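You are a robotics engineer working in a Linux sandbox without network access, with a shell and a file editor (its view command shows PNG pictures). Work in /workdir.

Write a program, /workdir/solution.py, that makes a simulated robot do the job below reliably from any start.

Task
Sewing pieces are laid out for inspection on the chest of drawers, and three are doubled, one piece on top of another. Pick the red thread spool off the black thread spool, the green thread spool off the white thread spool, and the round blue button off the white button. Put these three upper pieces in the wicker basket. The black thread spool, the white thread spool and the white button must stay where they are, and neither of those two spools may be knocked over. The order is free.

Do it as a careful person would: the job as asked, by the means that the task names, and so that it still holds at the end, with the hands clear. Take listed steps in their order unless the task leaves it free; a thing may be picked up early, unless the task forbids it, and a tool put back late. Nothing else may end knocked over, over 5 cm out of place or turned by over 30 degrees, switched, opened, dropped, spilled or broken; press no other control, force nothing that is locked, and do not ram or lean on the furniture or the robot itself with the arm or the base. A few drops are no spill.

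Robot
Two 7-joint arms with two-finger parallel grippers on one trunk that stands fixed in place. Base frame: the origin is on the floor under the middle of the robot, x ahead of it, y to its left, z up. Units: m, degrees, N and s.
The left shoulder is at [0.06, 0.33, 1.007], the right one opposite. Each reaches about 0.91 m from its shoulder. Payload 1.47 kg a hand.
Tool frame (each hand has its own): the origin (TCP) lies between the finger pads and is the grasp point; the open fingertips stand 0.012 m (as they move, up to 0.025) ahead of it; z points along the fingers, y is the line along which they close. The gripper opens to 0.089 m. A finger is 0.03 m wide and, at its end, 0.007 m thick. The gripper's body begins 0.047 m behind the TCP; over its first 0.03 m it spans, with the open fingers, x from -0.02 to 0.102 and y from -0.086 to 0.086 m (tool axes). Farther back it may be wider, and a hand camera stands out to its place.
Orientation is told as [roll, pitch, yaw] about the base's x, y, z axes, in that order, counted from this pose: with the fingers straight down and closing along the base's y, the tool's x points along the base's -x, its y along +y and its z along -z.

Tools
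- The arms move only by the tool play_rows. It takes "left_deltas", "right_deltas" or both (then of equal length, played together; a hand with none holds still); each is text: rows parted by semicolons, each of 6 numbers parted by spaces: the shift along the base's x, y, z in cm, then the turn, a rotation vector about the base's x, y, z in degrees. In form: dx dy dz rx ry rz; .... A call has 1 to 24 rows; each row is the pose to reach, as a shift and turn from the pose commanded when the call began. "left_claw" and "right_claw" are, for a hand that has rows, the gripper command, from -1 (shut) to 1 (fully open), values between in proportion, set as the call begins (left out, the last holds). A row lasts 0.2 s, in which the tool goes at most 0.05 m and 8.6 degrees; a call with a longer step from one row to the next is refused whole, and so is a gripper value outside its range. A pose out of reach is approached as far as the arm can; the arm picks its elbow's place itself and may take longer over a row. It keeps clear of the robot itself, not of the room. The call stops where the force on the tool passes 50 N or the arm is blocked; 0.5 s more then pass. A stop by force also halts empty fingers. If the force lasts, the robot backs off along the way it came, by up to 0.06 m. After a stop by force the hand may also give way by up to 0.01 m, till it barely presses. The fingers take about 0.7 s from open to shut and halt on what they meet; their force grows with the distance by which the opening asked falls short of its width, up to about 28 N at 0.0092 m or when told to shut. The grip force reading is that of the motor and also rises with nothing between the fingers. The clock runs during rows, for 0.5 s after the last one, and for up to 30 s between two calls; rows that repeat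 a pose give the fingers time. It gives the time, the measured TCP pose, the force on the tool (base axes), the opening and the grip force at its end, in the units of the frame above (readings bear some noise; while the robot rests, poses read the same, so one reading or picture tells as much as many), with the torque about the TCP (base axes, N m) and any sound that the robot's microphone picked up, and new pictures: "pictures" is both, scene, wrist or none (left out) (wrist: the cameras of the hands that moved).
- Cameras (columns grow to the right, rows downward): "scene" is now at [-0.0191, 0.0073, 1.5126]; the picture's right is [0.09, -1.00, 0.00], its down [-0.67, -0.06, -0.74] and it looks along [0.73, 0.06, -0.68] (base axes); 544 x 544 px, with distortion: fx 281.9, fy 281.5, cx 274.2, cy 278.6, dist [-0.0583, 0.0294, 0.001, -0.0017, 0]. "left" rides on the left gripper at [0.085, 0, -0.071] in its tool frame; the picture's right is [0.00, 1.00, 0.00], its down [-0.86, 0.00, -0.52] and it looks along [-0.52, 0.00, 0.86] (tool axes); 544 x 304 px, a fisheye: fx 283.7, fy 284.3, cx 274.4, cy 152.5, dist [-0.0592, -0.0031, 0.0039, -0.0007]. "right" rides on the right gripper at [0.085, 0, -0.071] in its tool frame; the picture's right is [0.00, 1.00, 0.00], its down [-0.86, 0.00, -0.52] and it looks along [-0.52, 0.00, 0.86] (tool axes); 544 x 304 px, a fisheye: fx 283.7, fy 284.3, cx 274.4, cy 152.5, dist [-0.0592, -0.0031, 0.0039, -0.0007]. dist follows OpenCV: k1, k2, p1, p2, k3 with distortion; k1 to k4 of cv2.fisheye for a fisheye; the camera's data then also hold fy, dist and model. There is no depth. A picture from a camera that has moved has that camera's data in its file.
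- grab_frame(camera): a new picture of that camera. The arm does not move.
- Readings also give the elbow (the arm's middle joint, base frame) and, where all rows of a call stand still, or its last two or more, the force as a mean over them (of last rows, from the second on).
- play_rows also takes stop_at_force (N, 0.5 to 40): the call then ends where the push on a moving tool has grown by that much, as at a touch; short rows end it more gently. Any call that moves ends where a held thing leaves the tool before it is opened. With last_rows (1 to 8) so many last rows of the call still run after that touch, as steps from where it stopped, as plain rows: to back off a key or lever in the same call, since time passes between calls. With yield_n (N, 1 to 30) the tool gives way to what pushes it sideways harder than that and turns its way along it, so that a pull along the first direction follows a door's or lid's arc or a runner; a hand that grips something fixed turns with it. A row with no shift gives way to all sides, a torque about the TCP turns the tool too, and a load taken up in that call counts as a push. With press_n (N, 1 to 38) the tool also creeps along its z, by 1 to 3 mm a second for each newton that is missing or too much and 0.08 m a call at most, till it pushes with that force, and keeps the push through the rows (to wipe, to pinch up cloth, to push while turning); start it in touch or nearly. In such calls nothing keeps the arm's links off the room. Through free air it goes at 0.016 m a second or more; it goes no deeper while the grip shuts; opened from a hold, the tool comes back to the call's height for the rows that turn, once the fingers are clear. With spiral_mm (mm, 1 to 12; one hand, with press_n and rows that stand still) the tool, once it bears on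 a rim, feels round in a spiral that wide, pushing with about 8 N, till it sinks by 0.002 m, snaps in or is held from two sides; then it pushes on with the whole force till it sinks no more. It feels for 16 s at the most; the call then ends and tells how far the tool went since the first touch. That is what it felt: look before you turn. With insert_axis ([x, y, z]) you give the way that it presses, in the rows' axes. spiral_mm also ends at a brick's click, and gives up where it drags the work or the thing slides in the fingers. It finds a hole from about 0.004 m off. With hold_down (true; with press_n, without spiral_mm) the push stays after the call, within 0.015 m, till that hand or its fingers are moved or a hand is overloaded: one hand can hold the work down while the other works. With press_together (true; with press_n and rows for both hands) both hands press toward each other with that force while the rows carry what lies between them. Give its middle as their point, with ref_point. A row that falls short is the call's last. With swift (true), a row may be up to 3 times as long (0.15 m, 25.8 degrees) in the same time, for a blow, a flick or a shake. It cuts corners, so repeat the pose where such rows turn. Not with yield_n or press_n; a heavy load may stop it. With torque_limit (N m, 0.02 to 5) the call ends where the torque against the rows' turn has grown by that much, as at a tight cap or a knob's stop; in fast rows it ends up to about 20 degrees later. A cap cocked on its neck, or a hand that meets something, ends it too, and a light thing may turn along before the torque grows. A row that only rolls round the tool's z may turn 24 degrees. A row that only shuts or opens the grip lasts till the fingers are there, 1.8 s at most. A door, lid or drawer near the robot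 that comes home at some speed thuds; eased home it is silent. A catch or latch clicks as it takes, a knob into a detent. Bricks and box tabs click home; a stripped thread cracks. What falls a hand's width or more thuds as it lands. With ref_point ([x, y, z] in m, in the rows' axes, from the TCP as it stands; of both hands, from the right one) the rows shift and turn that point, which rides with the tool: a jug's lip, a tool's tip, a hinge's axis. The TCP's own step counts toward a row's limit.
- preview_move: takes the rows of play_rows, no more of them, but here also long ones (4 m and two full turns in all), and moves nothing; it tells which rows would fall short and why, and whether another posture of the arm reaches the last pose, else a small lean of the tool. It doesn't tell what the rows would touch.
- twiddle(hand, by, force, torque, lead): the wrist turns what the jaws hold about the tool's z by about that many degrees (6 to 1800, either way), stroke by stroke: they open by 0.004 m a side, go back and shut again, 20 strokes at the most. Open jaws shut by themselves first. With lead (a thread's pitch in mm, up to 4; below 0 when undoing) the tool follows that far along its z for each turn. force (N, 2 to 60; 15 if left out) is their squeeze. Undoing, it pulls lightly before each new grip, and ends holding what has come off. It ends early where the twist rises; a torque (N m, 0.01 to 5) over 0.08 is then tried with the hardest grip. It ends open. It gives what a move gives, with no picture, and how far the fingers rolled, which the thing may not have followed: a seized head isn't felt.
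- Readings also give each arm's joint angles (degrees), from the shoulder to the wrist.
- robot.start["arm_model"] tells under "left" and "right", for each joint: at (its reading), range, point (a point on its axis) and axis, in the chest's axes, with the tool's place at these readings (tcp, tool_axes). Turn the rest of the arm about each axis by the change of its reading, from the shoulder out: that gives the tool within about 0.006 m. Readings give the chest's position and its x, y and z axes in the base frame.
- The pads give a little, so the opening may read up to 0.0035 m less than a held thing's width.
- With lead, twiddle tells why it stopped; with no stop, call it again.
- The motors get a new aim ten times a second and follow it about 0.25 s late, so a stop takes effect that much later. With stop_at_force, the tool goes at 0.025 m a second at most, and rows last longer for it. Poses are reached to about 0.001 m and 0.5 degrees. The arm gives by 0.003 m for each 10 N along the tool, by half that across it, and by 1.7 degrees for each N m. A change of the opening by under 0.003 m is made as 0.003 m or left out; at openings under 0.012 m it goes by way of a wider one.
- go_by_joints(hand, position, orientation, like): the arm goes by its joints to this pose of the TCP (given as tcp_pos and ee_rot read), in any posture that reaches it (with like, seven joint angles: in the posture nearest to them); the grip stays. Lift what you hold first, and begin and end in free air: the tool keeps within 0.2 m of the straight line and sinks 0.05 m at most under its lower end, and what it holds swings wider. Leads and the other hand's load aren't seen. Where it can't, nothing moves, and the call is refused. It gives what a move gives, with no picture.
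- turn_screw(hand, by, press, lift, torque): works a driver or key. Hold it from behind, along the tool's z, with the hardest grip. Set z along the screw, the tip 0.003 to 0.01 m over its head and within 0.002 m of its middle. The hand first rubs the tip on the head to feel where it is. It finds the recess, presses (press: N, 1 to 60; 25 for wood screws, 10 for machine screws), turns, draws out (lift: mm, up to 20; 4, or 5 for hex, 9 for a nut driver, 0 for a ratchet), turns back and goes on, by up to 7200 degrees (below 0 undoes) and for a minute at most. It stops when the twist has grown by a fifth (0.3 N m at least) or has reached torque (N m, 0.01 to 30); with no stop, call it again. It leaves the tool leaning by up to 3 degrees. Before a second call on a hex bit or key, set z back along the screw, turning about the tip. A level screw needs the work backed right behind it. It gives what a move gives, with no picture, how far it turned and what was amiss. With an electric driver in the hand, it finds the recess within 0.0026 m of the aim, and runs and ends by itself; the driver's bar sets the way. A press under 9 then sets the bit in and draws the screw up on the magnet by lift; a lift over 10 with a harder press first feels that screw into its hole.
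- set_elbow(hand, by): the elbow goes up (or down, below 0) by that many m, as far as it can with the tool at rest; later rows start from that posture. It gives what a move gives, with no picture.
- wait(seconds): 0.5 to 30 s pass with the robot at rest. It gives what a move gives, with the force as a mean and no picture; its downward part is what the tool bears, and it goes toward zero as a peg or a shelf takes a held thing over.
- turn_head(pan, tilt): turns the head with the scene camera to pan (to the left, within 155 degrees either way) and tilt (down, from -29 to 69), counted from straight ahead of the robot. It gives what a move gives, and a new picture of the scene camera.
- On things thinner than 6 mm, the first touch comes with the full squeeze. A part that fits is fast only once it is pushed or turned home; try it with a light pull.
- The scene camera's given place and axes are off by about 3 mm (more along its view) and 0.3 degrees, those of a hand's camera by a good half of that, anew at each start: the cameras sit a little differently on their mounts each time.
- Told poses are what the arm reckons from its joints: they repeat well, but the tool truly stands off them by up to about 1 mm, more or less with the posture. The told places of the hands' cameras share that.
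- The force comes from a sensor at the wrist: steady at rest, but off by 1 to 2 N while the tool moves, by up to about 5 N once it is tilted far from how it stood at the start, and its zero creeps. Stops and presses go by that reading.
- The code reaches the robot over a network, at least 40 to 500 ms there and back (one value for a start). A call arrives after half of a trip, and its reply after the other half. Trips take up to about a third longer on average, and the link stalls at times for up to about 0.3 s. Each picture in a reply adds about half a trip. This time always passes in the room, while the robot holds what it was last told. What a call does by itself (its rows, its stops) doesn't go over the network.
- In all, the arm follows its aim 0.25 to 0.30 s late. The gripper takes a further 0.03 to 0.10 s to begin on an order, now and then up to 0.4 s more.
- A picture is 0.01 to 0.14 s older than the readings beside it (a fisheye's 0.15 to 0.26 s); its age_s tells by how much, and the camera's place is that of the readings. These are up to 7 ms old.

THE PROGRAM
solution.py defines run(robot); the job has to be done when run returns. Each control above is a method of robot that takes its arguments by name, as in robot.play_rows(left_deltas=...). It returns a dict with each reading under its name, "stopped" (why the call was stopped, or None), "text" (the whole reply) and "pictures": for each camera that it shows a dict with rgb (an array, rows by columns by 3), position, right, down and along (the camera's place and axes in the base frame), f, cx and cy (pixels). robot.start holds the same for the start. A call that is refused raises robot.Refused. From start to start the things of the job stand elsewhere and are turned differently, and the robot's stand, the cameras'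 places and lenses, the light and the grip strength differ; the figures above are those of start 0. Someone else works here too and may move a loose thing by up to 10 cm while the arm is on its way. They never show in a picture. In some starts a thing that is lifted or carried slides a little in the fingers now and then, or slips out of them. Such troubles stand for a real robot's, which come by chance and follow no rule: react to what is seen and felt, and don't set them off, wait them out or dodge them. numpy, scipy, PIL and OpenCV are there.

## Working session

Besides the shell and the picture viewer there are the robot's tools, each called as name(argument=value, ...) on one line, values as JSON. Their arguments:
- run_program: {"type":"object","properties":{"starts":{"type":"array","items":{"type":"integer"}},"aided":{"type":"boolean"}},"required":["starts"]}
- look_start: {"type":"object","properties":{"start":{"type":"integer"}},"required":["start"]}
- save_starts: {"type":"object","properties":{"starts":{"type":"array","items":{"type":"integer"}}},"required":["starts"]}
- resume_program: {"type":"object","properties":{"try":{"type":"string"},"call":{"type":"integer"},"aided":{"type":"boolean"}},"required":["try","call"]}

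Start 0 reads:
time: 0.0
left_tcp_pos: [0.3705, 0.126, 1.2209]
left_ee_rot: [0.0, 0.0, -0.1]
left_contact_force: [0.0, 0.0, 0.0]
left_torque: [0.0, 0.0, 0.0]
left_gripper_width: 0.0888
left_grasp_force: 0.1
left_joint angles: [46.4, -13.4, -10.3, 88.1, -2.5, 105.1, -144.3]
left_elbow: [0.055, 0.3488, 1.3041]
right_tcp_pos: [0.3372, -0.2, 1.2498]
right_ee_rot: [0.0, 0.0, -0.1]
right_contact_force: [0.0, 0.0, 0.0]
right_torque: [0.0, 0.0, 0.0]
right_gripper_width: 0.0888
right_grasp_force: 0.1
right_joint angles: [71.6, -26.6, -27.7, 89.6, -13.1, 113.7, -138.9]
right_elbow: [0.0548, -0.4231, 1.2901]
chest position: [-0.0001, -0.0002, 1.0069]
chest axes: [[1.0, -0.0004, 0.0], [0.0004, 1.0, 0.0], [0.0, 0.0, 1.0]]
head pan, tilt: [5.0, 42.5]
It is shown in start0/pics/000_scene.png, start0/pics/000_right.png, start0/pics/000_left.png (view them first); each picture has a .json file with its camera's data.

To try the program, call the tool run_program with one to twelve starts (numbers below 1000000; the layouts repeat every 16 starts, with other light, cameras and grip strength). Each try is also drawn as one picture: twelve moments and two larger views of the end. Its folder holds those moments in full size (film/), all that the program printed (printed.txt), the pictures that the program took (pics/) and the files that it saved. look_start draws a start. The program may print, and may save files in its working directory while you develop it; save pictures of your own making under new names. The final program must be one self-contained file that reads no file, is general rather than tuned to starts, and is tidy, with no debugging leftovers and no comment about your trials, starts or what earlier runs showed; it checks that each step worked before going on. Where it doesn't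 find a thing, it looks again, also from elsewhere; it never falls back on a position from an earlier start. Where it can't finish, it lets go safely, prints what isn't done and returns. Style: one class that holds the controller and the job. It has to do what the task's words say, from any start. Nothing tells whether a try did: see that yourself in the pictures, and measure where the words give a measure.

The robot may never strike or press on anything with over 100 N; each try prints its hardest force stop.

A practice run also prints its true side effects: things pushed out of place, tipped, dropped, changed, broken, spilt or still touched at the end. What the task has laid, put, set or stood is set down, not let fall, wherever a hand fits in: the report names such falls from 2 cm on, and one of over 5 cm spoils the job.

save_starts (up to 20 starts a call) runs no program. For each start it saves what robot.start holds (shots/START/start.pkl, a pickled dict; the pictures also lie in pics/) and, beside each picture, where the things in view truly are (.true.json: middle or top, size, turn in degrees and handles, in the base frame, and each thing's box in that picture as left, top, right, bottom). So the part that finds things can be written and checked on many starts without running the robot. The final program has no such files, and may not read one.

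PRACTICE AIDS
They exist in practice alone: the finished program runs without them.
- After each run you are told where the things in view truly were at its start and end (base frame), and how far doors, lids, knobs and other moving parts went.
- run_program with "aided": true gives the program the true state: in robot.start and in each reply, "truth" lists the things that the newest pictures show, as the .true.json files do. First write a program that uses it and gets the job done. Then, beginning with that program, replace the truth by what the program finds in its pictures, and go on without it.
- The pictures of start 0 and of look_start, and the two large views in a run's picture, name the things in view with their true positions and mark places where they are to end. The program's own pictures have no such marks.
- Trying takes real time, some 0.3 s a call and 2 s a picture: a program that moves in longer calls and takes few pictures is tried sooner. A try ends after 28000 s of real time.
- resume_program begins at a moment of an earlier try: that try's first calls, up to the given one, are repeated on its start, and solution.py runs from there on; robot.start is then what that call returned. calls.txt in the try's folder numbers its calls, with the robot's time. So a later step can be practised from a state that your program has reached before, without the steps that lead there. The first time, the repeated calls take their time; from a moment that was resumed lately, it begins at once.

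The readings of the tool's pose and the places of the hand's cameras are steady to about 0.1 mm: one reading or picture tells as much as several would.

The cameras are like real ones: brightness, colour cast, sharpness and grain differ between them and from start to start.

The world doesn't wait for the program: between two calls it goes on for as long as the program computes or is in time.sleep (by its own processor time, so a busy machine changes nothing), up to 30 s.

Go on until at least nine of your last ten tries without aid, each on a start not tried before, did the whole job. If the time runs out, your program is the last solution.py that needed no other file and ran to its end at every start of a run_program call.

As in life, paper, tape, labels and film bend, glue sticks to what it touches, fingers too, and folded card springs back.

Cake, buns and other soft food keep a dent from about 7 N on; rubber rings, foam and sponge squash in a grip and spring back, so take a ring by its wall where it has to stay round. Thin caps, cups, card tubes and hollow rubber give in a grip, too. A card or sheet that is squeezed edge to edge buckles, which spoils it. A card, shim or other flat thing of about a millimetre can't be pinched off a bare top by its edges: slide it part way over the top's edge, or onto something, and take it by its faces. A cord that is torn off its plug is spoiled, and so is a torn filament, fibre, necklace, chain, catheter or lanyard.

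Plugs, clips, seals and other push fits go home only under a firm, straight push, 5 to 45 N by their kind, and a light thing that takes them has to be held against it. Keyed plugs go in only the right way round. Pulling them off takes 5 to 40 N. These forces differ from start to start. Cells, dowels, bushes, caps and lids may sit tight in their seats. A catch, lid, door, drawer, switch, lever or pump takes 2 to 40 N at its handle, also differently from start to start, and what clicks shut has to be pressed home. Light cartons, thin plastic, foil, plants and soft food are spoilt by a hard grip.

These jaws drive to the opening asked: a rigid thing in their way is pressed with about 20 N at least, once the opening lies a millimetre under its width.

```bash
cd /workdir; ls -laR . | head -50; cat start0/pics/*.json; nproc; free -g; python3 -c "import cv2, numpy, scipy; print(cv2.__version__, numpy.__version__, scipy.__version__)"; python3 --version; pip list 2>/dev/null
```

```text
.:
total 16
drwxr-xr-x  4 agent agent 4096 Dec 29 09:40 .
drwxr-xr-x 22 root  root  4096 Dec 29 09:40 ..
drwxr-xr-x  2 agent agent 4096 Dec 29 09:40 pics
drwxr-xr-x  3 agent agent 4096 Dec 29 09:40 start0

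./pics:
total 8
drwxr-xr-x 2 agent agent 4096 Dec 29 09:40 .
drwxr-xr-x 4 agent agent 4096 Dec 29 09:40 ..

./start0:
total 12
drwxr-xr-x 3 agent agent 4096 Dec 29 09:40 .
drwxr-xr-x 4 agent agent 4096 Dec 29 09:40 ..
drwxr-xr-x 2 agent agent 4096 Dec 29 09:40 pics

./start0/pics:
total 908
drwxr-xr-x 2 agent agent   4096 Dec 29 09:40 .
drwxr-xr-x 3 agent agent   4096 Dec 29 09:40 ..
-rw-r--r-- 1 agent agent    274 Jan  1  1970 000_left.json
-rw-r--r-- 1 agent agent 220037 Jan  1  1970 000_left.png
-rw-r--r-- 1 agent agent    269 Jan  1  1970 000_right.json
-rw-r--r-- 1 agent agent 239067 Jan  1  1970 000_right.png
-rw-r--r-- 1 agent agent    276 Jan  1  1970 000_scene.json
-rw-r--r-- 1 agent agent 445393 Jan  1  1970 000_scene.png
{"position": [0.2857, 0.1258, 1.2914], "right": [0.0024, 1.0, 0.0003], "down": [0.8558, -0.0022, 0.5174], "along": [0.5173, -0.0011, -0.8558], "f": 283.7, "cx": 274.4, "cy": 152.5, "fy": 284.3, "dist": [-0.0592, -0.0031, 0.0039, -0.0007], "model": "fisheye", "age_s": 0.229}{"position": [0.2513, -0.2, 1.3207], "right": [0.0025, 1.0, 0.0004], "down": [0.8559, -0.0024, 0.517], "along": [0.517, -0.001, -0.8559], "f": 283.7, "cx": 274.4, "cy": 152.5, "fy": 284.3, "dist": [-0.0592, -0.0031, 0.0039, -0.0007], "model": "fisheye", "age_s": 0.214}{"position": [-0.0191, 0.0073, 1.5126], "right": [0.0873, -0.9962, 0.0], "down": [-0.6731, -0.059, -0.7372], "along": [0.7344, 0.0644, -0.6757], "f": 281.9, "cx": 274.2, "cy": 278.6, "fy": 281.5, "dist": [-0.0583, 0.0294, 0.001, -0.0017, 0], "model": "radial", "age_s": 0.033}2
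               total        used        free      shared  buff/cache   available
Mem:               3           0           3           0           0           3
Swap:              0           0           0
4.12.0 2.3.5 1.16.1
Python 3.13.15
```

View /workdir/start0/pics/000_scene.png

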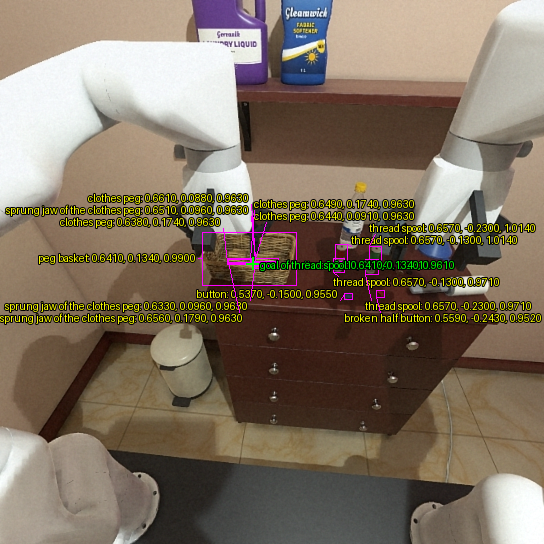

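View /workdir/start0/pics/000_right.png

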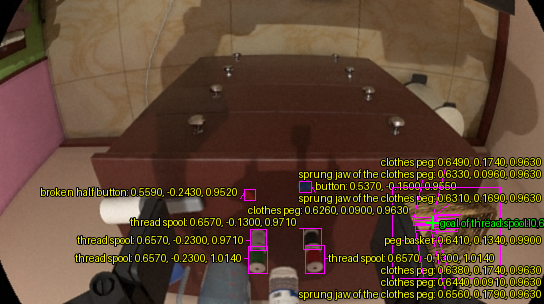

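View /workdir/start0/pics/000_left.png

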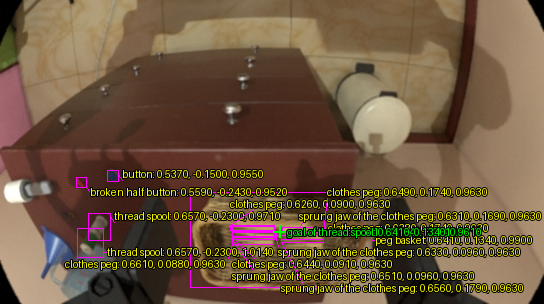

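save_starts(starts=[0,1,2,3,4,5,6,7,8,9,10,11,12,13,14,15])

```text
shots/0: start.pkl, pics/000_scene.true.json, pics/000_right.true.json, pics/000_left.true.json
shots/1: start.pkl, pics/000_scene.true.json, pics/000_right.true.json, pics/000_left.true.json
shots/2: start.pkl, pics/000_scene.true.json, pics/000_right.true.json, pics/000_left.true.json
shots/3: start.pkl, pics/000_scene.true.json, pics/000_right.true.json, pics/000_left.true.json
shots/4: start.pkl, pics/000_scene.true.json, pics/000_right.true.json, pics/000_left.true.json
shots/5: start.pkl, pics/000_scene.true.json, pics/000_right.true.json, pics/000_left.true.json
shots/6: start.pkl, pics/000_scene.true.json, pics/000_right.true.json, pics/000_left.true.json
shots/7: start.pkl, pics/000_scene.true.json, pics/000_right.true.json, pics/000_left.true.json
shots/8: start.pkl, pics/000_scene.true.json, pics/000_right.true.json, pics/000_left.true.json
shots/9: start.pkl, pics/000_scene.true.json, pics/000_right.true.json, pics/000_left.true.json
shots/10: start.pkl, pics/000_scene.true.json, pics/000_right.true.json, pics/000_left.true.json
shots/11: start.pkl, pics/000_scene.true.json, pics/000_right.true.json, pics/000_left.true.json
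shots/12: start.pkl, pics/000_scene.true.json, pics/000_right.true.json, pics/000_left.true.json
shots/13: start.pkl, pics/000_scene.true.json, pics/000_right.true.json, pics/000_left.true.json
shots/14: start.pkl, pics/000_scene.true.json, pics/000_right.true.json, pics/000_left.true.json
shots/15: start.pkl, pics/000_scene.true.json, pics/000_right.true.json, pics/000_left.true.json
```

```bash
cd /workdir; ls -R shots/0 shots/1; cat shots/0/pics/000_scene.true.json; echo; cat shots/0/pics/000_right.true.json; python3 -c "
import pickle
s=pickle.load(open('shots/0/start.pkl','rb'))
for k,v in s.items():
    if k=='pictures':
        for c,p in v.items():
            print(c,{a:(b if a!='rgb' else b.shape) for a,b in p.items()})
    else: print(k,repr(v))
"
```

```text
shots/0:
pics
start.pkl

shots/0/pics:
000_left.json
000_left.png
000_left.true.json
000_right.json
000_right.png
000_right.true.json
000_scene.json
000_scene.png
000_scene.true.json

shots/1:
pics
start.pkl

shots/1/pics:
000_left.json
000_left.png
000_left.true.json
000_right.json
000_right.png
000_right.true.json
000_scene.json
000_scene.png
000_scene.true.json
{"time_s": 0.0, "things": [{"name": "button", "centre": [0.537, -0.15, 0.955], "size": [0.022, 0.021, 0.004], "yaw": 180.0, "tilt": 0, "foot_top_z": [0.954, 0.957], "box": [344, 293, 352, 299]}, {"name": "peg basket", "centre": [0.641, 0.134, 0.99], "size": [0.26, 0.18, 0.08], "yaw": -94.0, "tilt": 0, "foot_top_z": [0.95, 1.03], "box": [202, 232, 296, 285]}, {"name": "thread spool", "centre": [0.657, -0.13, 1.014], "size": [0.028, 0.028, 0.043], "yaw": 180.0, "tilt": 0, "foot_top_z": [0.993, 1.036], "box": [335, 244, 347, 261]}, {"name": "thread spool", "centre": [0.657, -0.23, 1.014], "size": [0.028, 0.028, 0.043], "yaw": 180.0, "tilt": 0, "foot_top_z":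 [0.993, 1.036], "box": [369, 246, 381, 263]}, {"name": "thread spool", "centre": [0.657, -0.13, 0.971], "size": [0.028, 0.028, 0.043], "yaw": 180.0, "tilt": 0, "foot_top_z": [0.95, 0.993], "box": [333, 258, 344, 272]}, {"name": "thread spool", "centre": [0.657, -0.23, 0.971], "size": [0.028, 0.028, 0.043], "yaw": 180.0, "tilt": 0, "foot_top_z": [0.95, 0.993], "box": [365, 259, 378, 274]}, {"name": "clothes peg", "centre": [0.626, 0.09, 0.963], "size": [0.072, 0.006, 0.01], "yaw": 89.0, "tilt": 0, "foot_top_z": [0.958, 0.968]}, {"name": "sprung jaw of the clothes peg", "centre": [0.631, 0.169, 0.963], "moves": "turns", "axis": [0.0, 0.0, -1.0], "pivot": [0.635, 0.178, 0.963], "now": -0.0, "shut_open": [0.0, 16.0]}, {"name": "sprung jaw of the clothes peg", "centre": [0.633, 0.096, 0.963], "moves": "turns", "axis": [0.0, 0.0, -1.0], "pivot": [0.63, 0.086, 0.963], "now": -0.0, "shut_open": [0.0, 16.0], "box": [254, 264, 278, 268]}, {"name": "broken half button", "centre": [0.559, -0.243, 0.952], "size": [0.022, 0.014, 0.003], "yaw": -150.0, "tilt": 0, "foot_top_z": [0.95, 0.953], "box": [376, 290, 384, 297]}, {"name": "clothes peg", "centre": [0.638, 0.174, 0.963], "size": [0.072, 0.006, 0.01], "yaw": -94.0, "tilt": 0, "foot_top_z": [0.958, 0.968], "box": [227, 262, 250, 264]}, {"name": "clothes peg", "centre": [0.644, 0.091, 0.963], "size": [0.072, 0.006, 0.01], "yaw": 85.0, "tilt": 0, "foot_top_z": [0.958, 0.968], "box": [254, 262, 278, 266]}, {"name": "sprung jaw of the clothes peg", "centre": [0.651, 0.096, 0.963], "moves": "turns", "axis": [0.0, 0.0, -1.0], "pivot": [0.646, 0.087, 0.963], "now": -0.0, "shut_open": [0.0, 16.0], "box": [255, 261, 278, 265]}, {"name": "clothes peg", "centre": [0.649, 0.174, 0.963], "size": [0.072, 0.006, 0.01], "yaw": 87.0, "tilt": 0, "foot_top_z":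 [0.958, 0.968], "box": [227, 259, 250, 263]}, {"name": "sprung jaw of the clothes peg", "centre": [0.656, 0.179, 0.963], "moves": "turns", "axis": [0.0, 0.0, -1.0], "pivot": [0.652, 0.169, 0.963], "now": -0.0, "shut_open": [0.0, 16.0], "box": [228, 258, 251, 262]}, {"name": "clothes peg", "centre": [0.661, 0.088, 0.963], "size": [0.072, 0.006, 0.01], "yaw": 89.0, "tilt": 0, "foot_top_z": [0.958, 0.968], "box": [255, 258, 278, 263]}]}
{"time_s": 0.0, "things": [{"name": "button", "centre": [0.537, -0.15, 0.955], "size": [0.022, 0.021, 0.004], "yaw": 180.0, "tilt": 0, "foot_top_z": [0.954, 0.957], "box": [299, 181, 311, 192]}, {"name": "peg basket", "centre": [0.641, 0.134, 0.99], "size": [0.26, 0.18, 0.08], "yaw": -94.0, "tilt": 0, "foot_top_z": [0.95, 1.03], "box": [392, 187, 500, 278]}, {"name": "thread spool", "centre": [0.657, -0.13, 1.014], "size": [0.028, 0.028, 0.043], "yaw": 180.0, "tilt": 0, "foot_top_z": [0.993, 1.036], "box": [305, 245, 324, 273]}, {"name": "thread spool", "centre": [0.657, -0.23, 1.014], "size": [0.028, 0.028, 0.043], "yaw": 180.0, "tilt": 0, "foot_top_z": [0.993, 1.036], "box": [248, 246, 267, 273]}, {"name": "thread spool", "centre": [0.657, -0.13, 0.971], "size": [0.028, 0.028, 0.043], "yaw": 180.0, "tilt": 0, "foot_top_z": [0.95, 0.993], "box": [303, 228, 321, 249]}, {"name": "thread spool", "centre": [0.657, -0.23, 0.971], "size": [0.028, 0.028, 0.043], "yaw": 180.0, "tilt": 0, "foot_top_z": [0.95, 0.993], "box": [250, 229, 266, 250]}, {"name": "clothes peg", "centre": [0.626, 0.09, 0.963], "size": [0.072, 0.006, 0.01], "yaw": 89.0, "tilt": 0, "foot_top_z": [0.958, 0.968], "box": [415, 217, 433, 224]}, {"name": "sprung jaw of the clothes peg", "centre": [0.631, 0.169, 0.963], "moves": "turns", "axis": [0.0, 0.0, -1.0], "pivot": [0.635, 0.178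, 0.963], "now": -0.0, "shut_open": [0.0, 16.0], "box": [436, 214, 461, 221]}, {"name": "sprung jaw of the clothes peg", "centre": [0.633, 0.096, 0.963], "moves": "turns", "axis": [0.0, 0.0, -1.0], "pivot": [0.63, 0.086, 0.963], "now": -0.0, "shut_open": [0.0, 16.0], "box": [413, 220, 432, 225]}, {"name": "broken half button", "centre": [0.559, -0.243, 0.952], "size": [0.022, 0.014, 0.003], "yaw": -150.0, "tilt": 0, "foot_top_z": [0.95, 0.953], "box": [244, 189, 255, 200]}, {"name": "clothes peg", "centre": [0.638, 0.174, 0.963], "size": [0.072, 0.006, 0.01], "yaw": -94.0, "tilt": 0, "foot_top_z": [0.958, 0.968], "box": [434, 215, 459, 225]}, {"name": "clothes peg", "centre": [0.644, 0.091, 0.963], "size": [0.072, 0.006, 0.01], "yaw": 85.0, "tilt": 0, "foot_top_z": [0.958, 0.968], "box": [415, 223, 431, 230]}, {"name": "sprung jaw of the clothes peg", "centre": [0.651, 0.096, 0.963], "moves": "turns", "axis": [0.0, 0.0, -1.0], "pivot": [0.646, 0.087, 0.963], "now": -0.0, "shut_open": [0.0, 16.0]}, {"name": "clothes peg", "centre": [0.649, 0.174, 0.963], "size": [0.072, 0.006, 0.01], "yaw": 87.0, "tilt": 0, "foot_top_z": [0.958, 0.968], "box": [432, 218, 458, 228]}, {"name": "sprung jaw of the clothes peg", "centre": [0.656, 0.179, 0.963], "moves": "turns", "axis": [0.0, 0.0, -1.0], "pivot": [0.652, 0.169, 0.963], "now": -0.0, "shut_open": [0.0, 16.0], "box": [431, 221, 457, 231]}, {"name": "clothes peg", "centre": [0.661, 0.088, 0.963], "size": [0.072, 0.006, 0.01], "yaw": 89.0, "tilt": 0, "foot_top_z": [0.958, 0.968]}]}stopped None
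text 'time: 0.0\nleft_tcp_pos: [0.3705, 0.126, 1.2209]\nleft_ee_rot: [0.0, 0.0, -0.1]\nleft_contact_force: [0.0, 0.0, 0.0]\nleft_torque: [0.0, 0.0, 0.0]\nleft_gripper_width: 0.0888\nleft_grasp_force: 0.1\nleft_joint angles: [46.4, -13.4, -10.3, 88.1, -2.5, 105.1, -144.3]\nleft_elbow: [0.055, 0.3488, 1.3041]\nright_tcp_pos: [0.3372, -0.2, 1.2498]\nright_ee_rot: [0.0, 0.0, -0.1]\nright_contact_force: [0.0, 0.0, 0.0]\nright_torque: [0.0, 0.0, 0.0]\nright_gripper_width: 0.0888\nright_grasp_force: 0.1\nright_joint angles: [71.6, -26.6, -27.7, 89.6, -13.1, 113.7, -138.9]\nright_elbow: [0.0548, -0.4231, 1.2901]\nchest position: [-0.0001, -0.0002, 1.0069]\nchest axes: [[1.0, -0.0004, 0.0], [0.0004, 1.0, 0.0], [0.0, 0.0, 1.0]]\nhead pan, tilt: [5.0, 42.5]'
time 0.0
left_tcp_pos [0.3705, 0.126, 1.2209]
left_ee_rot [0.0, 0.0, -0.1]
left_contact_force [0.0, 0.0, 0.0]
left_torque [0.0, 0.0, 0.0]
left_gripper_width 0.0888
left_grasp_force 0.1
left_joint angles [46.4, -13.4, -10.3, 88.1, -2.5, 105.1, -144.3]
left_elbow [0.055, 0.3488, 1.3041]
right_tcp_pos [0.3372, -0.2, 1.2498]
right_ee_rot [0.0, 0.0, -0.1]
right_contact_force [0.0, 0.0, 0.0]
right_torque [0.0, 0.0, 0.0]
right_gripper_width 0.0888
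right_grasp_force 0.1
right_joint angles [71.6, -26.6, -27.7, 89.6, -13.1, 113.7, -138.9]
right_elbow [0.0548, -0.4231, 1.2901]
chest position [-0.0001, -0.0002, 1.0069]
chest axes [[1.0, -0.0004, 0.0], [0.0004, 1.0, 0.0], [0.0, 0.0, 1.0]]
head pan, tilt [5.0, 42.5]
scene {'position': array([-0.0191,  0.0073,  1.5126]), 'right': array([ 0.0873, -0.9962,  0.    ]), 'down': array([-0.6731, -0.059 , -0.7372]), 'along': array([ 0.7344,  0.0644, -0.6757]), 'f': 281.9, 'cx': 274.2, 'cy': 278.6, 'fy': 281.5, 'dist': array([-0.0583,  0.0294,  0.001 , -0.0017,  0.    ]), 'model': 'radial', 'age_s': 0.033, 'rgb': (544, 544, 3)}
right {'position': array([ 0.2513, -0.2   ,  1.3207]), 'right': array([2.5e-03, 1.0e+00, 4.0e-04]), 'down': array([ 0.8559, -0.0024,  0.517 ]), 'along': array([ 0.517 , -0.001 , -0.8559]), 'f': 283.7, 'cx': 274.4, 'cy': 152.5, 'fy': 284.3, 'dist': array([-0.0592, -0.0031,  0.0039, -0.0007]), 'model': 'fisheye', 'age_s': 0.214, 'rgb': (304, 544, 3)}
left {'position': array([0.2857, 0.1258, 1.2914]), 'right': array([2.4e-03, 1.0e+00, 3.0e-04]), 'down': array([ 0.8558, -0.0022,  0.5174]), 'along': array([ 0.5173, -0.0011, -0.8558]), 'f': 283.7, 'cx': 274.4, 'cy': 152.5, 'fy': 284.3, 'dist': array([-0.0592, -0.0031,  0.0039, -0.0007]), 'model': 'fisheye', 'age_s': 0.229, 'rgb': (304, 544, 3)}
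arm_model {'left': {'at': [46.42, -13.39, -10.33, 88.12, -2.47, 105.07, -144.32], 'range': [[-175.0, 175.0], [-116.0, 118.0], [-175.0, 175.0], [-3.0, 181.0], [-175.0, 175.0], [-95.0, 178.0], [-175.0, 175.0]], 'point': [[0.06, 0.33, 0.0], [0.06, 0.33, 0.0], [0.0132, 0.3792, 0.285], [0.0547, 0.3493, 0.297], [0.3088, 0.1706, 0.4607], [0.3088, 0.1706, 0.4607], [0.3705, 0.1262, 0.3637]], 'axis': [[0.0, 0.0, -1.0], [0.7244, 0.6894, 0.0], [0.1597, -0.1678, -0.9728], [0.5924, 0.8046, -0.0415], [-0.784, 0.5639, -0.2596], [0.5839, 0.8118, 0.0], [0.0003, -0.0003, 1.0]], 'slides': [False, False, False, False, False, False, False], 'tcp': [0.3704, 0.1263, 0.2139], 'tool_axes': [[-1.0, 0.0008, 0.0003], [0.0008, 1.0, 0.0003], [-0.0003, 0.0003, -1.0]]}, 'right': {'at': [71.56, -26.55, -27.7, 89.6, -13.08, 113.74, -138.89], 'range': [[-175.0, 175.0], [-116.0, 118.0], [-175.0, 175.0], [-3.0, 181.0], [-175.0, 175.0], [-95.0, 178.0], [-175.0, 175.0]], 'point': [[0.06, -0.33, 0.0], [0.06, -0.33, 0.0], [0.0186, -0.4542, 0.2621], [0.0549, -0.4225, 0.2829], [0.2801, -0.2498, 0.4897], [0.2801, -0.2498, 0.4897], [0.3373, -0.1998, 0.3926]], 'axis': [[0.0, 0.0, 1.0], [-0.9487, 0.3163, 0.0], [-0.1414, -0.424, 0.8945], [-0.7084, 0.6746, 0.2078], [0.6905, 0.6013, 0.402], [-0.6569, 0.754, 0.0005], [-0.0008, 0.0, -1.0]], 'slides': [False, False, False, False, False, False, False], 'tcp': [0.3372, -0.1998, 0.2428], 'tool_axes': [[-1.0, 0.0009, 0.0008], [0.0009, 1.0, 0.0], [-0.0008, 0.0, -1.0]]}}
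```

```bash
cd /workdir; mkdir -p dev; cat > dev/summ.py <<'E'
import pickle, json, sys
for i in range(16):
    s=pickle.load(open(f'shots/{i}/start.pkl','rb'))
    th={}
    for c in ['scene','right','left']:
        for t in json.load(open(f'shots/{i}/pics/000_{c}.true.json'))['things']:
            th[(t['name'],tuple(t['centre']))]=t
    print('==',i,s['left_tcp_pos'],s['right_tcp_pos'],s['left_ee_rot'],s['head pan, tilt'],s['pictures']['scene']['position'], s['chest position'])
    for k,t in sorted(th.items()):
        if 'peg' in t['name'] and 'basket' not in t['name']: continue
        print('   ',t['name'],t['centre'],t.get('size'),t.get('yaw'),t.get('foot_top_z'))
    print('    pegs',sum(1 for k in th if k[0]=='clothes peg'))
E
python3 dev/summ.py
python3 -c "
import pickle,numpy as np
from PIL import Image
ims=[pickle.load(open(f'shots/{i}/start.pkl','rb'))['pictures']['scene']['rgb'] for i in range(16)]
for k in range(4):
    a=np.vstack([np.hstack(ims[4*k:4*k+2]),np.hstack(ims[4*k+2:4*k+4])])
    Image.fromarray(a).save(f'dev/scene{k}.png')
"
```

```text
== 0 [0.3705, 0.126, 1.2209] [0.3372, -0.2, 1.2498] [0.0, 0.0, -0.1] [5.0, 42.5] [-0.0191  0.0073  1.5126] [-0.0001, -0.0002, 1.0069]
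    broken half button [0.559, -0.243, 0.952] [0.022, 0.014, 0.003] -150.0 [0.95, 0.953]
    button [0.537, -0.15, 0.955] [0.022, 0.021, 0.004] 180.0 [0.954, 0.957]
    peg basket [0.641, 0.134, 0.99] [0.26, 0.18, 0.08] -94.0 [0.95, 1.03]
    thread spool [0.657, -0.23, 0.971] [0.028, 0.028, 0.043] 180.0 [0.95, 0.993]
    thread spool [0.657, -0.23, 1.014] [0.028, 0.028, 0.043] 180.0 [0.993, 1.036]
    thread spool [0.657, -0.13, 0.971] [0.028, 0.028, 0.043] 180.0 [0.95, 0.993]
    thread spool [0.657, -0.13, 1.014] [0.028, 0.028, 0.043] 180.0 [0.993, 1.036]
    pegs 5
== 1 [0.3002, 0.1113, 1.2987] [0.3003, -0.1118, 1.2847] [0.0, 0.0, 0.0] [1.0, 38.4] [-0.0159  0.0016  1.5186] [-0.0, 0.0001, 1.007]
    broken half button [0.592, -0.145, 0.952] [0.022, 0.014, 0.003] -150.0 [0.95, 0.953]
    button [0.57, -0.052, 0.955] [0.022, 0.021, 0.004] 180.0 [0.954, 0.957]
    peg basket [0.761, 0.138, 0.99] [0.26, 0.18, 0.08] 80.0 [0.95, 1.03]
    thread spool [0.69, -0.132, 0.971] [0.028, 0.028, 0.043] 180.0 [0.95, 0.993]
    thread spool [0.69, -0.132, 1.014] [0.028, 0.028, 0.043] 180.0 [0.993, 1.036]
    thread spool [0.69, -0.032, 0.971] [0.028, 0.028, 0.043] 180.0 [0.95, 0.993]
    thread spool [0.69, -0.032, 1.014] [0.028, 0.028, 0.043] 180.0 [0.993, 1.036]
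    pegs 0
== 2 [0.3001, 0.1123, 1.2814] [0.2989, -0.1149, 1.2894] [-0.1, 0.2, 0.0] [13.6, 37.5] [-0.0178  0.0204  1.5201] [0.0002, 0.0, 1.0071]
    broken half button [0.592, -0.106, 0.952] [0.022, 0.014, 0.003] -150.0 [0.95, 0.953]
    button [0.57, -0.013, 0.955] [0.022, 0.021, 0.004] 180.0 [0.954, 0.957]
    peg basket [0.657, 0.157, 0.99] [0.26, 0.18, 0.08] 169.0 [0.95, 1.03]
    thread spool [0.69, -0.093, 0.971] [0.028, 0.028, 0.043] 180.0 [0.95, 0.993]
    thread spool [0.69, -0.093, 1.014] [0.028, 0.028, 0.043] 180.0 [0.993, 1.036]
    thread spool [0.69, 0.007, 0.971] [0.028, 0.028, 0.043] 180.0 [0.95, 0.993]
    thread spool [0.69, 0.007, 1.014] [0.028, 0.028, 0.043] 180.0 [0.993, 1.036]
    pegs 2
== 3 [0.3134, 0.0655, 1.2718] [0.3342, -0.2037, 1.2808] [0.0, 0.0, -0.1] [9.2, 47.1] [-0.0234  0.0126  1.5061] [-0.0001, -0.0, 1.007]
    broken half button [0.554, -0.243, 0.952] [0.022, 0.014, 0.003] -150.0 [0.95, 0.953]
    button [0.532, -0.15, 0.955] [0.022, 0.021, 0.004] 180.0 [0.954, 0.957]
    lint roller [0.577, -0.429, 0.976] [0.221, 0.038, 0.038] -80.0 [0.955, 0.997]
    peg basket [0.708, 0.105, 0.99] [0.26, 0.18, 0.08] 148.0 [0.95, 1.03]
    thread spool [0.652, -0.23, 0.971] [0.028, 0.028, 0.043] 180.0 [0.95, 0.993]
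    thread spool [0.652, -0.23, 1.014] [0.028, 0.028, 0.043] 180.0 [0.993, 1.036]
    thread spool [0.652, -0.13, 0.971] [0.028, 0.028, 0.043] 180.0 [0.95, 0.993]
    thread spool [0.652, -0.13, 1.014] [0.028, 0.028, 0.043] 180.0 [0.993, 1.036]
    pegs 0
== 4 [0.3034, 0.1029, 1.2851] [0.3622, -0.1488, 1.2209] [-0.1, 0.0, -0.1] [7.3, 34.9] [-0.0146  0.0112  1.524 ] [-0.0001, -0.0001, 1.007]
    broken half button [0.633, -0.193, 0.952] [0.022, 0.014, 0.003] -150.0 [0.95, 0.953]
    button [0.611, -0.1, 0.955] [0.022, 0.021, 0.004] 180.0 [0.954, 0.957]
    lint roller [0.577, -0.379, 0.976] [0.221, 0.038, 0.038] -80.0 [0.955, 0.997]
    peg basket [0.583, 0.148, 0.99] [0.26, 0.18, 0.08] -94.0 [0.95, 1.03]
    thread spool [0.731, -0.18, 0.971] [0.028, 0.028, 0.043] 180.0 [0.95, 0.993]
    thread spool [0.731, -0.18, 1.014] [0.028, 0.028, 0.043] 180.0 [0.993, 1.036]
    thread spool [0.731, -0.08, 0.971] [0.028, 0.028, 0.043] 180.0 [0.95, 0.993]
    thread spool [0.731, -0.08, 1.014] [0.028, 0.028, 0.043] 180.0 [0.993, 1.036]
    pegs 4
== 5 [0.3604, 0.1529, 1.2211] [0.2951, -0.1251, 1.2789] [-0.1, 0.0, 0.0] [1.1, 37.4] [-0.0153  0.0016  1.5202] [-0.0001, -0.0, 1.0071]
    button [0.57, -0.043, 0.955] [0.022, 0.021, 0.004] 180.0 [0.954, 0.957]
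    peg basket [0.689, 0.171, 0.99] [0.26, 0.18, 0.08] 150.0 [0.95, 1.03]
    thread spool [0.69, -0.123, 0.971] [0.028, 0.028, 0.043] -180.0 [0.95, 0.993]
    thread spool [0.69, -0.123, 1.014] [0.028, 0.028, 0.043] 180.0 [0.993, 1.036]
    thread spool [0.69, -0.023, 0.971] [0.028, 0.028, 0.043] 180.0 [0.95, 0.993]
    thread spool [0.69, -0.023, 1.014] [0.028, 0.028, 0.043] 180.0 [0.993, 1.036]
    pegs 6
== 6 [0.3772, 0.1046, 1.2209] [0.3319, -0.208, 1.2594] [0.0, 0.0, -0.1] [2.8, 34.0] [-0.0135  0.0043  1.5254] [0.0001, 0.0001, 1.0072]
    broken half button [0.585, -0.193, 0.952] [0.022, 0.014, 0.003] -150.0 [0.95, 0.953]
    button [0.563, -0.1, 0.955] [0.022, 0.021, 0.004] 180.0 [0.954, 0.957]
    peg basket [0.686, 0.202, 0.99] [0.26, 0.18, 0.08] 159.0 [0.95, 1.03]
    thread spool [0.683, -0.18, 0.971] [0.028, 0.028, 0.043] 180.0 [0.95, 0.993]
    thread spool [0.683, -0.18, 1.014] [0.028, 0.028, 0.043] 180.0 [0.993, 1.036]
    thread spool [0.683, -0.08, 0.971] [0.028, 0.028, 0.043] 180.0 [0.95, 0.993]
    thread spool [0.683, -0.08, 1.014] [0.028, 0.028, 0.043] 180.0 [0.993, 1.036]
    pegs 5
== 7 [0.2879, 0.14, 1.2983] [0.3801, -0.0939, 1.2208] [0.0, 0.0, -0.1] [7.0, 43.8] [-0.0204  0.0101  1.5108] [-0.0002, -0.0001, 1.0072]
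    broken half button [0.592, -0.063, 0.952] [0.022, 0.014, 0.003] -150.0 [0.95, 0.953]
    button [0.57, 0.03, 0.955] [0.022, 0.021, 0.004] 180.0 [0.954, 0.957]
    button [0.69, -0.142, 0.952] [0.022, 0.021, 0.004] -80.0 [0.95, 0.954]
    button [0.695, -0.172, 0.952] [0.022, 0.021, 0.004] -130.0 [0.95, 0.954]
    lint roller [0.577, -0.379, 0.976] [0.221, 0.038, 0.038] -80.0 [0.955, 0.997]
    peg basket [0.65, 0.22, 0.99] [0.26, 0.18, 0.08] 180.0 [0.95, 1.03]
    thread spool [0.69, -0.05, 0.971] [0.028, 0.028, 0.043] 180.0 [0.95, 0.993]
    thread spool [0.69, -0.05, 1.014] [0.028, 0.028, 0.043] 180.0 [0.993, 1.036]
    thread spool [0.69, 0.05, 0.971] [0.028, 0.028, 0.043] 180.0 [0.95, 0.993]
    thread spool [0.69, 0.05, 1.014] [0.028, 0.028, 0.043] 180.0 [0.993, 1.036]
    pegs 1
== 8 [0.3547, 0.1652, 1.221] [0.3682, -0.1327, 1.221] [0.0, 0.0, -0.1] [3.3, 41.3] [-0.018   0.0049  1.5144] [-0.0001, -0.0002, 1.007]
    button [0.57, -0.023, 0.955] [0.022, 0.021, 0.004] 180.0 [0.954, 0.957]
    peg basket [0.589, 0.168, 0.99] [0.26, 0.18, 0.08] 178.0 [0.95, 1.03]
    thread spool [0.69, -0.103, 0.971] [0.028, 0.028, 0.043] 180.0 [0.95, 0.993]
    thread spool [0.69, -0.103, 1.014] [0.028, 0.028, 0.043] 180.0 [0.993, 1.036]
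    thread spool [0.69, -0.003, 0.971] [0.028, 0.028, 0.043] 180.0 [0.95, 0.993]
    thread spool [0.69, -0.003, 1.014] [0.028, 0.028, 0.043] 180.0 [0.993, 1.036]
    pegs 5
== 9 [0.306, 0.0945, 1.2871] [0.2915, -0.1323, 1.293] [0.0, 0.1, 0.0] [11.8, 44.2] [-0.0218  0.0167  1.5101] [0.0, -0.0, 1.007]
    button [0.57, -0.074, 0.955] [0.022, 0.021, 0.004] 180.0 [0.954, 0.957]
    peg basket [0.647, 0.175, 0.99] [0.26, 0.18, 0.08] -161.0 [0.95, 1.03]
    thread spool [0.69, -0.154, 0.971] [0.028, 0.028, 0.043] 180.0 [0.95, 0.993]
    thread spool [0.69, -0.154, 1.014] [0.028, 0.028, 0.043] 180.0 [0.993, 1.036]
    thread spool [0.69, -0.054, 0.971] [0.028, 0.028, 0.043] 180.0 [0.95, 0.993]
    thread spool [0.69, -0.054, 1.014] [0.028, 0.028, 0.043] 180.0 [0.993, 1.036]
    pegs 3
== 10 [0.2795, 0.1563, 1.318] [0.3086, -0.0855, 1.2489] [0.0, 0.0, 0.0] [3.3, 42.8] [-0.0191  0.0048  1.5123] [0.0, -0.0, 1.0069]
    broken half button [0.592, -0.098, 0.952] [0.022, 0.014, 0.003] -150.0 [0.95, 0.953]
    button [0.57, -0.005, 0.955] [0.022, 0.021, 0.004] 180.0 [0.954, 0.957]
    peg basket [0.656, 0.166, 0.99] [0.26, 0.18, 0.08] 14.0 [0.95, 1.03]
    thread spool [0.69, -0.085, 0.971] [0.028, 0.028, 0.043] -180.0 [0.95, 0.993]
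    thread spool [0.69, -0.085, 1.014] [0.028, 0.028, 0.043] 180.0 [0.993, 1.036]
    thread spool [0.69, 0.015, 0.971] [0.028, 0.028, 0.043] 180.0 [0.95, 0.993]
    thread spool [0.69, 0.015, 1.014] [0.028, 0.028, 0.043] 180.0 [0.993, 1.036]
    pegs 0
== 11 [0.3711, 0.1238, 1.221] [0.2793, -0.1566, 1.3099] [0.0, 0.0, -0.1] [5.2, 32.7] [-0.0131  0.0081  1.5275] [0.0001, -0.0001, 1.0071]
    button [0.57, -0.1, 0.955] [0.022, 0.021, 0.004] 180.0 [0.954, 0.957]
    peg basket [0.656, 0.187, 0.99] [0.26, 0.18, 0.08] 52.0 [0.95, 1.03]
    thread spool [0.69, -0.18, 0.971] [0.028, 0.028, 0.043] 180.0 [0.95, 0.993]
    thread spool [0.69, -0.18, 1.014] [0.028, 0.028, 0.043] 180.0 [0.993, 1.036]
    thread spool [0.69, -0.08, 0.971] [0.028, 0.028, 0.043] 180.0 [0.95, 0.993]
    thread spool [0.69, -0.08, 1.014] [0.028, 0.028, 0.043] 180.0 [0.993, 1.036]
    pegs 5
== 12 [0.3098, 0.0807, 1.2621] [0.3511, -0.1727, 1.2547] [-0.2, 0.0, 0.0] [7.1, 31.9] [-0.013   0.011   1.5287] [-0.0001, -0.0, 1.0071]
    broken half button [0.535, -0.243, 0.952] [0.022, 0.014, 0.003] -150.0 [0.95, 0.953]
    button [0.513, -0.15, 0.955] [0.022, 0.021, 0.004] 180.0 [0.954, 0.957]
    lid [0.773, -0.18, 1.16] [0.032, 0.032, 0.013] 180.0 [1.153, 1.166]
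    lint roller [0.577, -0.429, 0.976] [0.221, 0.038, 0.038] -80.0 [0.955, 0.997]
    peg basket [0.653, 0.15, 0.99] [0.26, 0.18, 0.08] 6.0 [0.95, 1.03]
    thread spool [0.633, -0.23, 0.971] [0.028, 0.028, 0.043] -180.0 [0.95, 0.993]
    thread spool [0.633, -0.23, 1.014] [0.028, 0.028, 0.043] 180.0 [0.993, 1.036]
    thread spool [0.633, -0.13, 0.971] [0.028, 0.028, 0.043] -180.0 [0.95, 0.993]
    thread spool [0.633, -0.13, 1.014] [0.028, 0.028, 0.043] 180.0 [0.993, 1.036]
    pegs 4
== 13 [0.3611, 0.1497, 1.2207] [0.3768, -0.1081, 1.2209] [0.0, 0.1, -0.1] [14.3, 41.9] [-0.0209  0.0207  1.5135] [-0.0002, 0.0001, 1.007]
    broken half button [0.592, -0.089, 0.952] [0.022, 0.014, 0.003] -150.0 [0.95, 0.953]
    button [0.57, 0.004, 0.955] [0.022, 0.021, 0.004] 180.0 [0.954, 0.957]
    peg basket [0.65, 0.194, 0.99] [0.26, 0.18, 0.08] 180.0 [0.95, 1.03]
    thread spool [0.69, -0.076, 0.971] [0.028, 0.028, 0.043] 180.0 [0.95, 0.993]
    thread spool [0.69, -0.076, 1.014] [0.028, 0.028, 0.043] 180.0 [0.993, 1.036]
    thread spool [0.69, 0.024, 0.971] [0.028, 0.028, 0.043] 180.0 [0.95, 0.993]
    thread spool [0.69, 0.024, 1.014] [0.028, 0.028, 0.043] 180.0 [0.993, 1.036]
    pegs 4
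== 14 [0.3055, 0.0976, 1.26] [0.255, -0.1931, 1.3287] [0.0, 0.0, 0.1] [-1.8, 43.3] [-0.0187 -0.0027  1.5108] [-0.0001, -0.0002, 1.007]
    button [0.515, -0.15, 0.955] [0.022, 0.021, 0.004] 180.0 [0.954, 0.957]
    peg basket [0.756, 0.119, 0.99] [0.26, 0.18, 0.08] 175.0 [0.95, 1.03]
    thread spool [0.635, -0.23, 0.971] [0.028, 0.028, 0.043] -180.0 [0.95, 0.993]
    thread spool [0.635, -0.23, 1.014] [0.028, 0.028, 0.043] 180.0 [0.993, 1.036]
    thread spool [0.635, -0.13, 0.971] [0.028, 0.028, 0.043] 180.0 [0.95, 0.993]
    thread spool [0.635, -0.13, 1.014] [0.028, 0.028, 0.043] 180.0 [0.993, 1.036]
    pegs 0
== 15 [0.3717, 0.1249, 1.2211] [0.3707, -0.1264, 1.2207] [0.0, 0.0, 0.1] [11.1, 31.4] [-0.0138  0.0172  1.5295] [-0.0001, -0.0002, 1.0069]
    broken half button [0.563, -0.143, 0.952] [0.022, 0.014, 0.003] -150.0 [0.95, 0.953]
    button [0.541, -0.05, 0.955] [0.022, 0.021, 0.004] 180.0 [0.954, 0.957]
    button [0.661, -0.222, 0.952] [0.022, 0.021, 0.004] -80.0 [0.95, 0.954]
    button [0.666, -0.252, 0.952] [0.022, 0.021, 0.004] -130.0 [0.95, 0.954]
    lid [0.801, -0.08, 1.16] [0.032, 0.032, 0.013] 180.0 [1.153, 1.166]
    lint roller [0.577, -0.329, 0.976] [0.221, 0.038, 0.038] -80.0 [0.955, 0.997]
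    peg basket [0.705, 0.227, 0.99] [0.26, 0.18, 0.08] 114.0 [0.95, 1.03]
    roll of the lint roller [0.586, -0.382, 0.976] None None None
    thread spool [0.661, -0.13, 0.971] [0.028, 0.028, 0.043] -180.0 [0.95, 0.993]
    thread spool [0.661, -0.13, 1.014] [0.028, 0.028, 0.043] 180.0 [0.993, 1.036]
    thread spool [0.661, -0.03, 0.971] [0.028, 0.028, 0.043] 180.0 [0.95, 0.993]
    thread spool [0.661, -0.03, 1.014] [0.028, 0.028, 0.043] 180.0 [0.993, 1.036]
    pegs 3
```

View /workdir/dev/scene0.png

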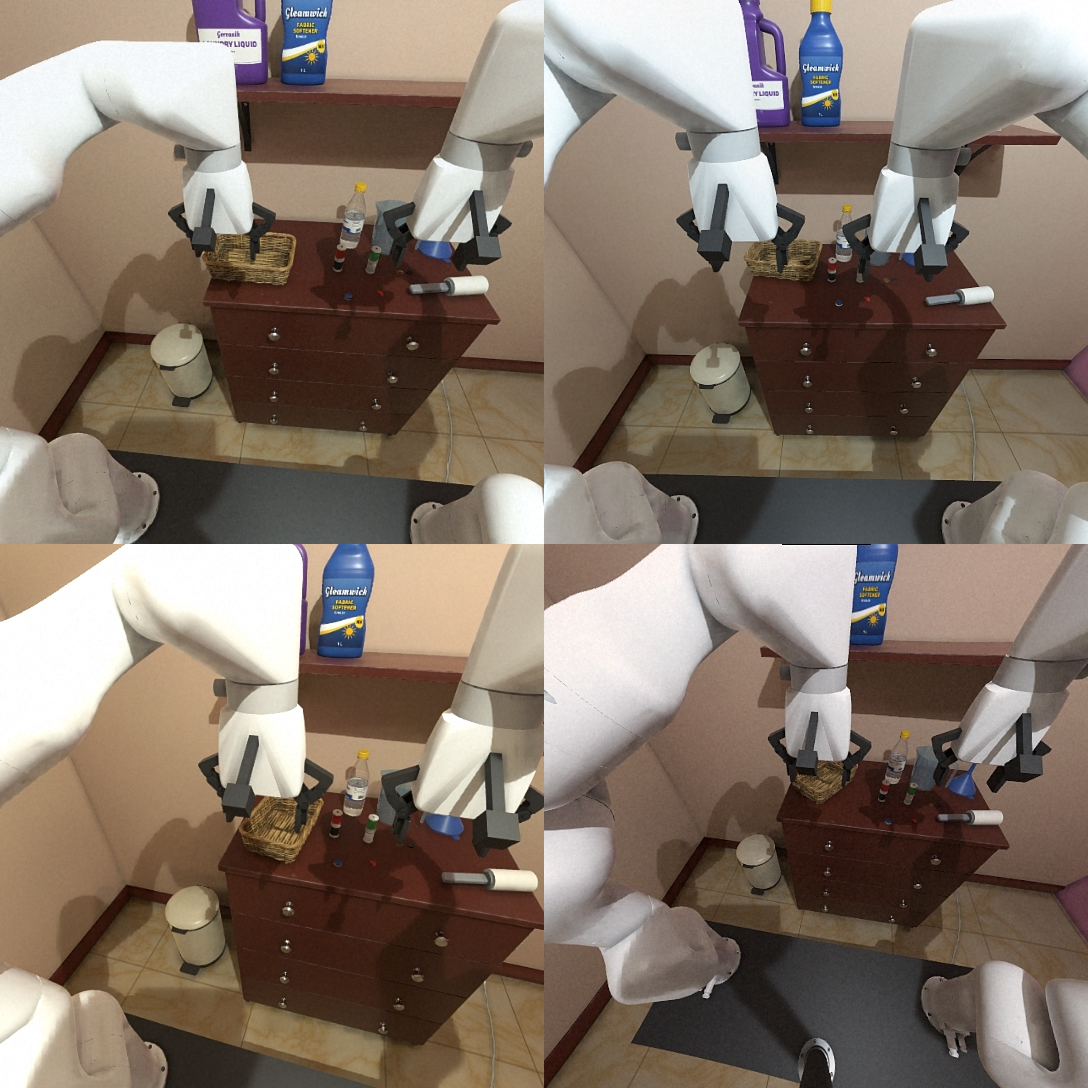

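View /workdir/dev/scene1.png

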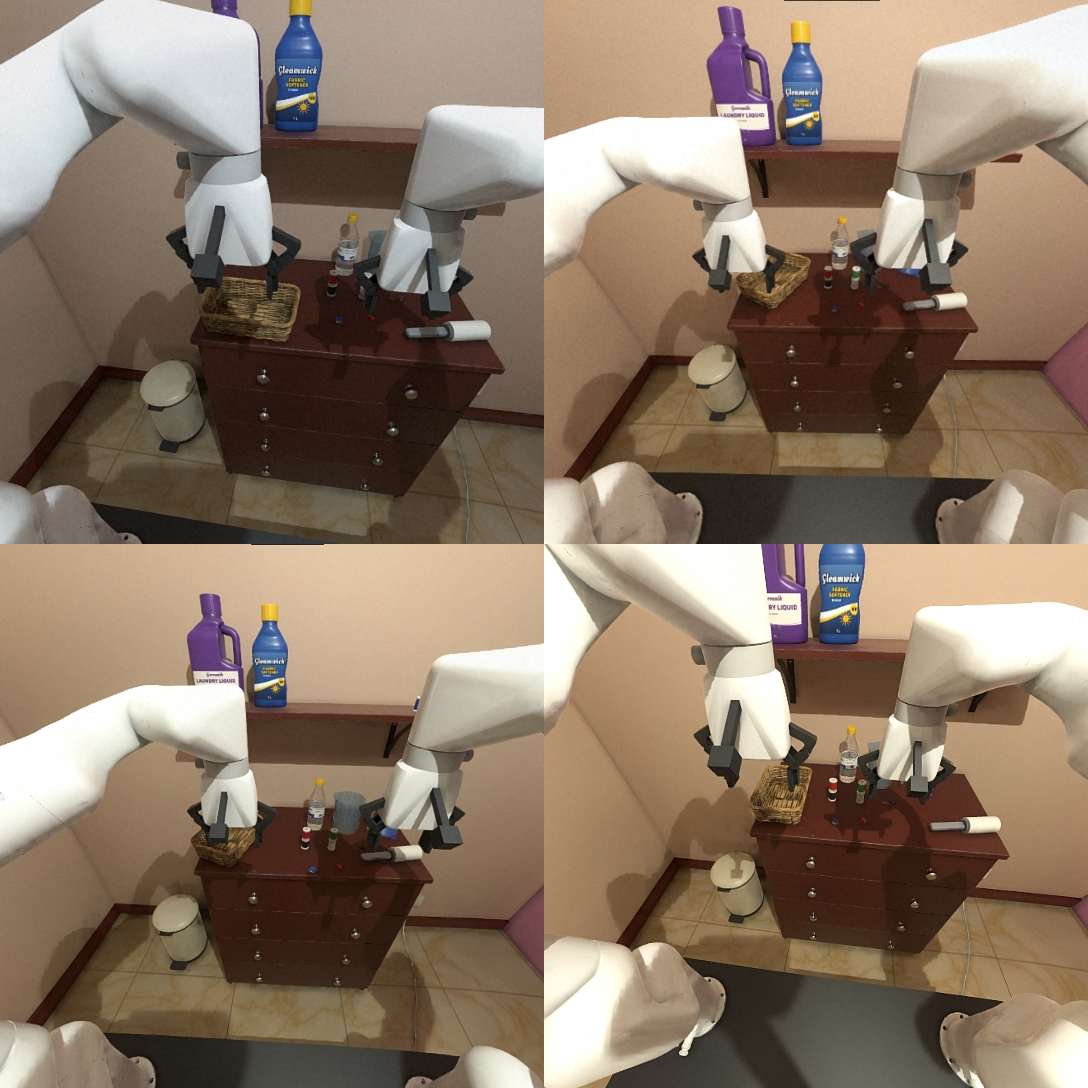

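```bash
cd /workdir; python3 -c "
import pickle,numpy as np
from PIL import Image
ims=[pickle.load(open(f'shots/{i}/start.pkl','rb'))['pictures']['right']['rgb'] for i in range(16)]
for k in range(2):
    a=np.vstack([np.hstack(ims[8*k+2*j:8*k+2*j+2]) for j in range(4)])
    Image.fromarray(a).save(f'dev/right{k}.png')
"
```

```text
(no output)
```

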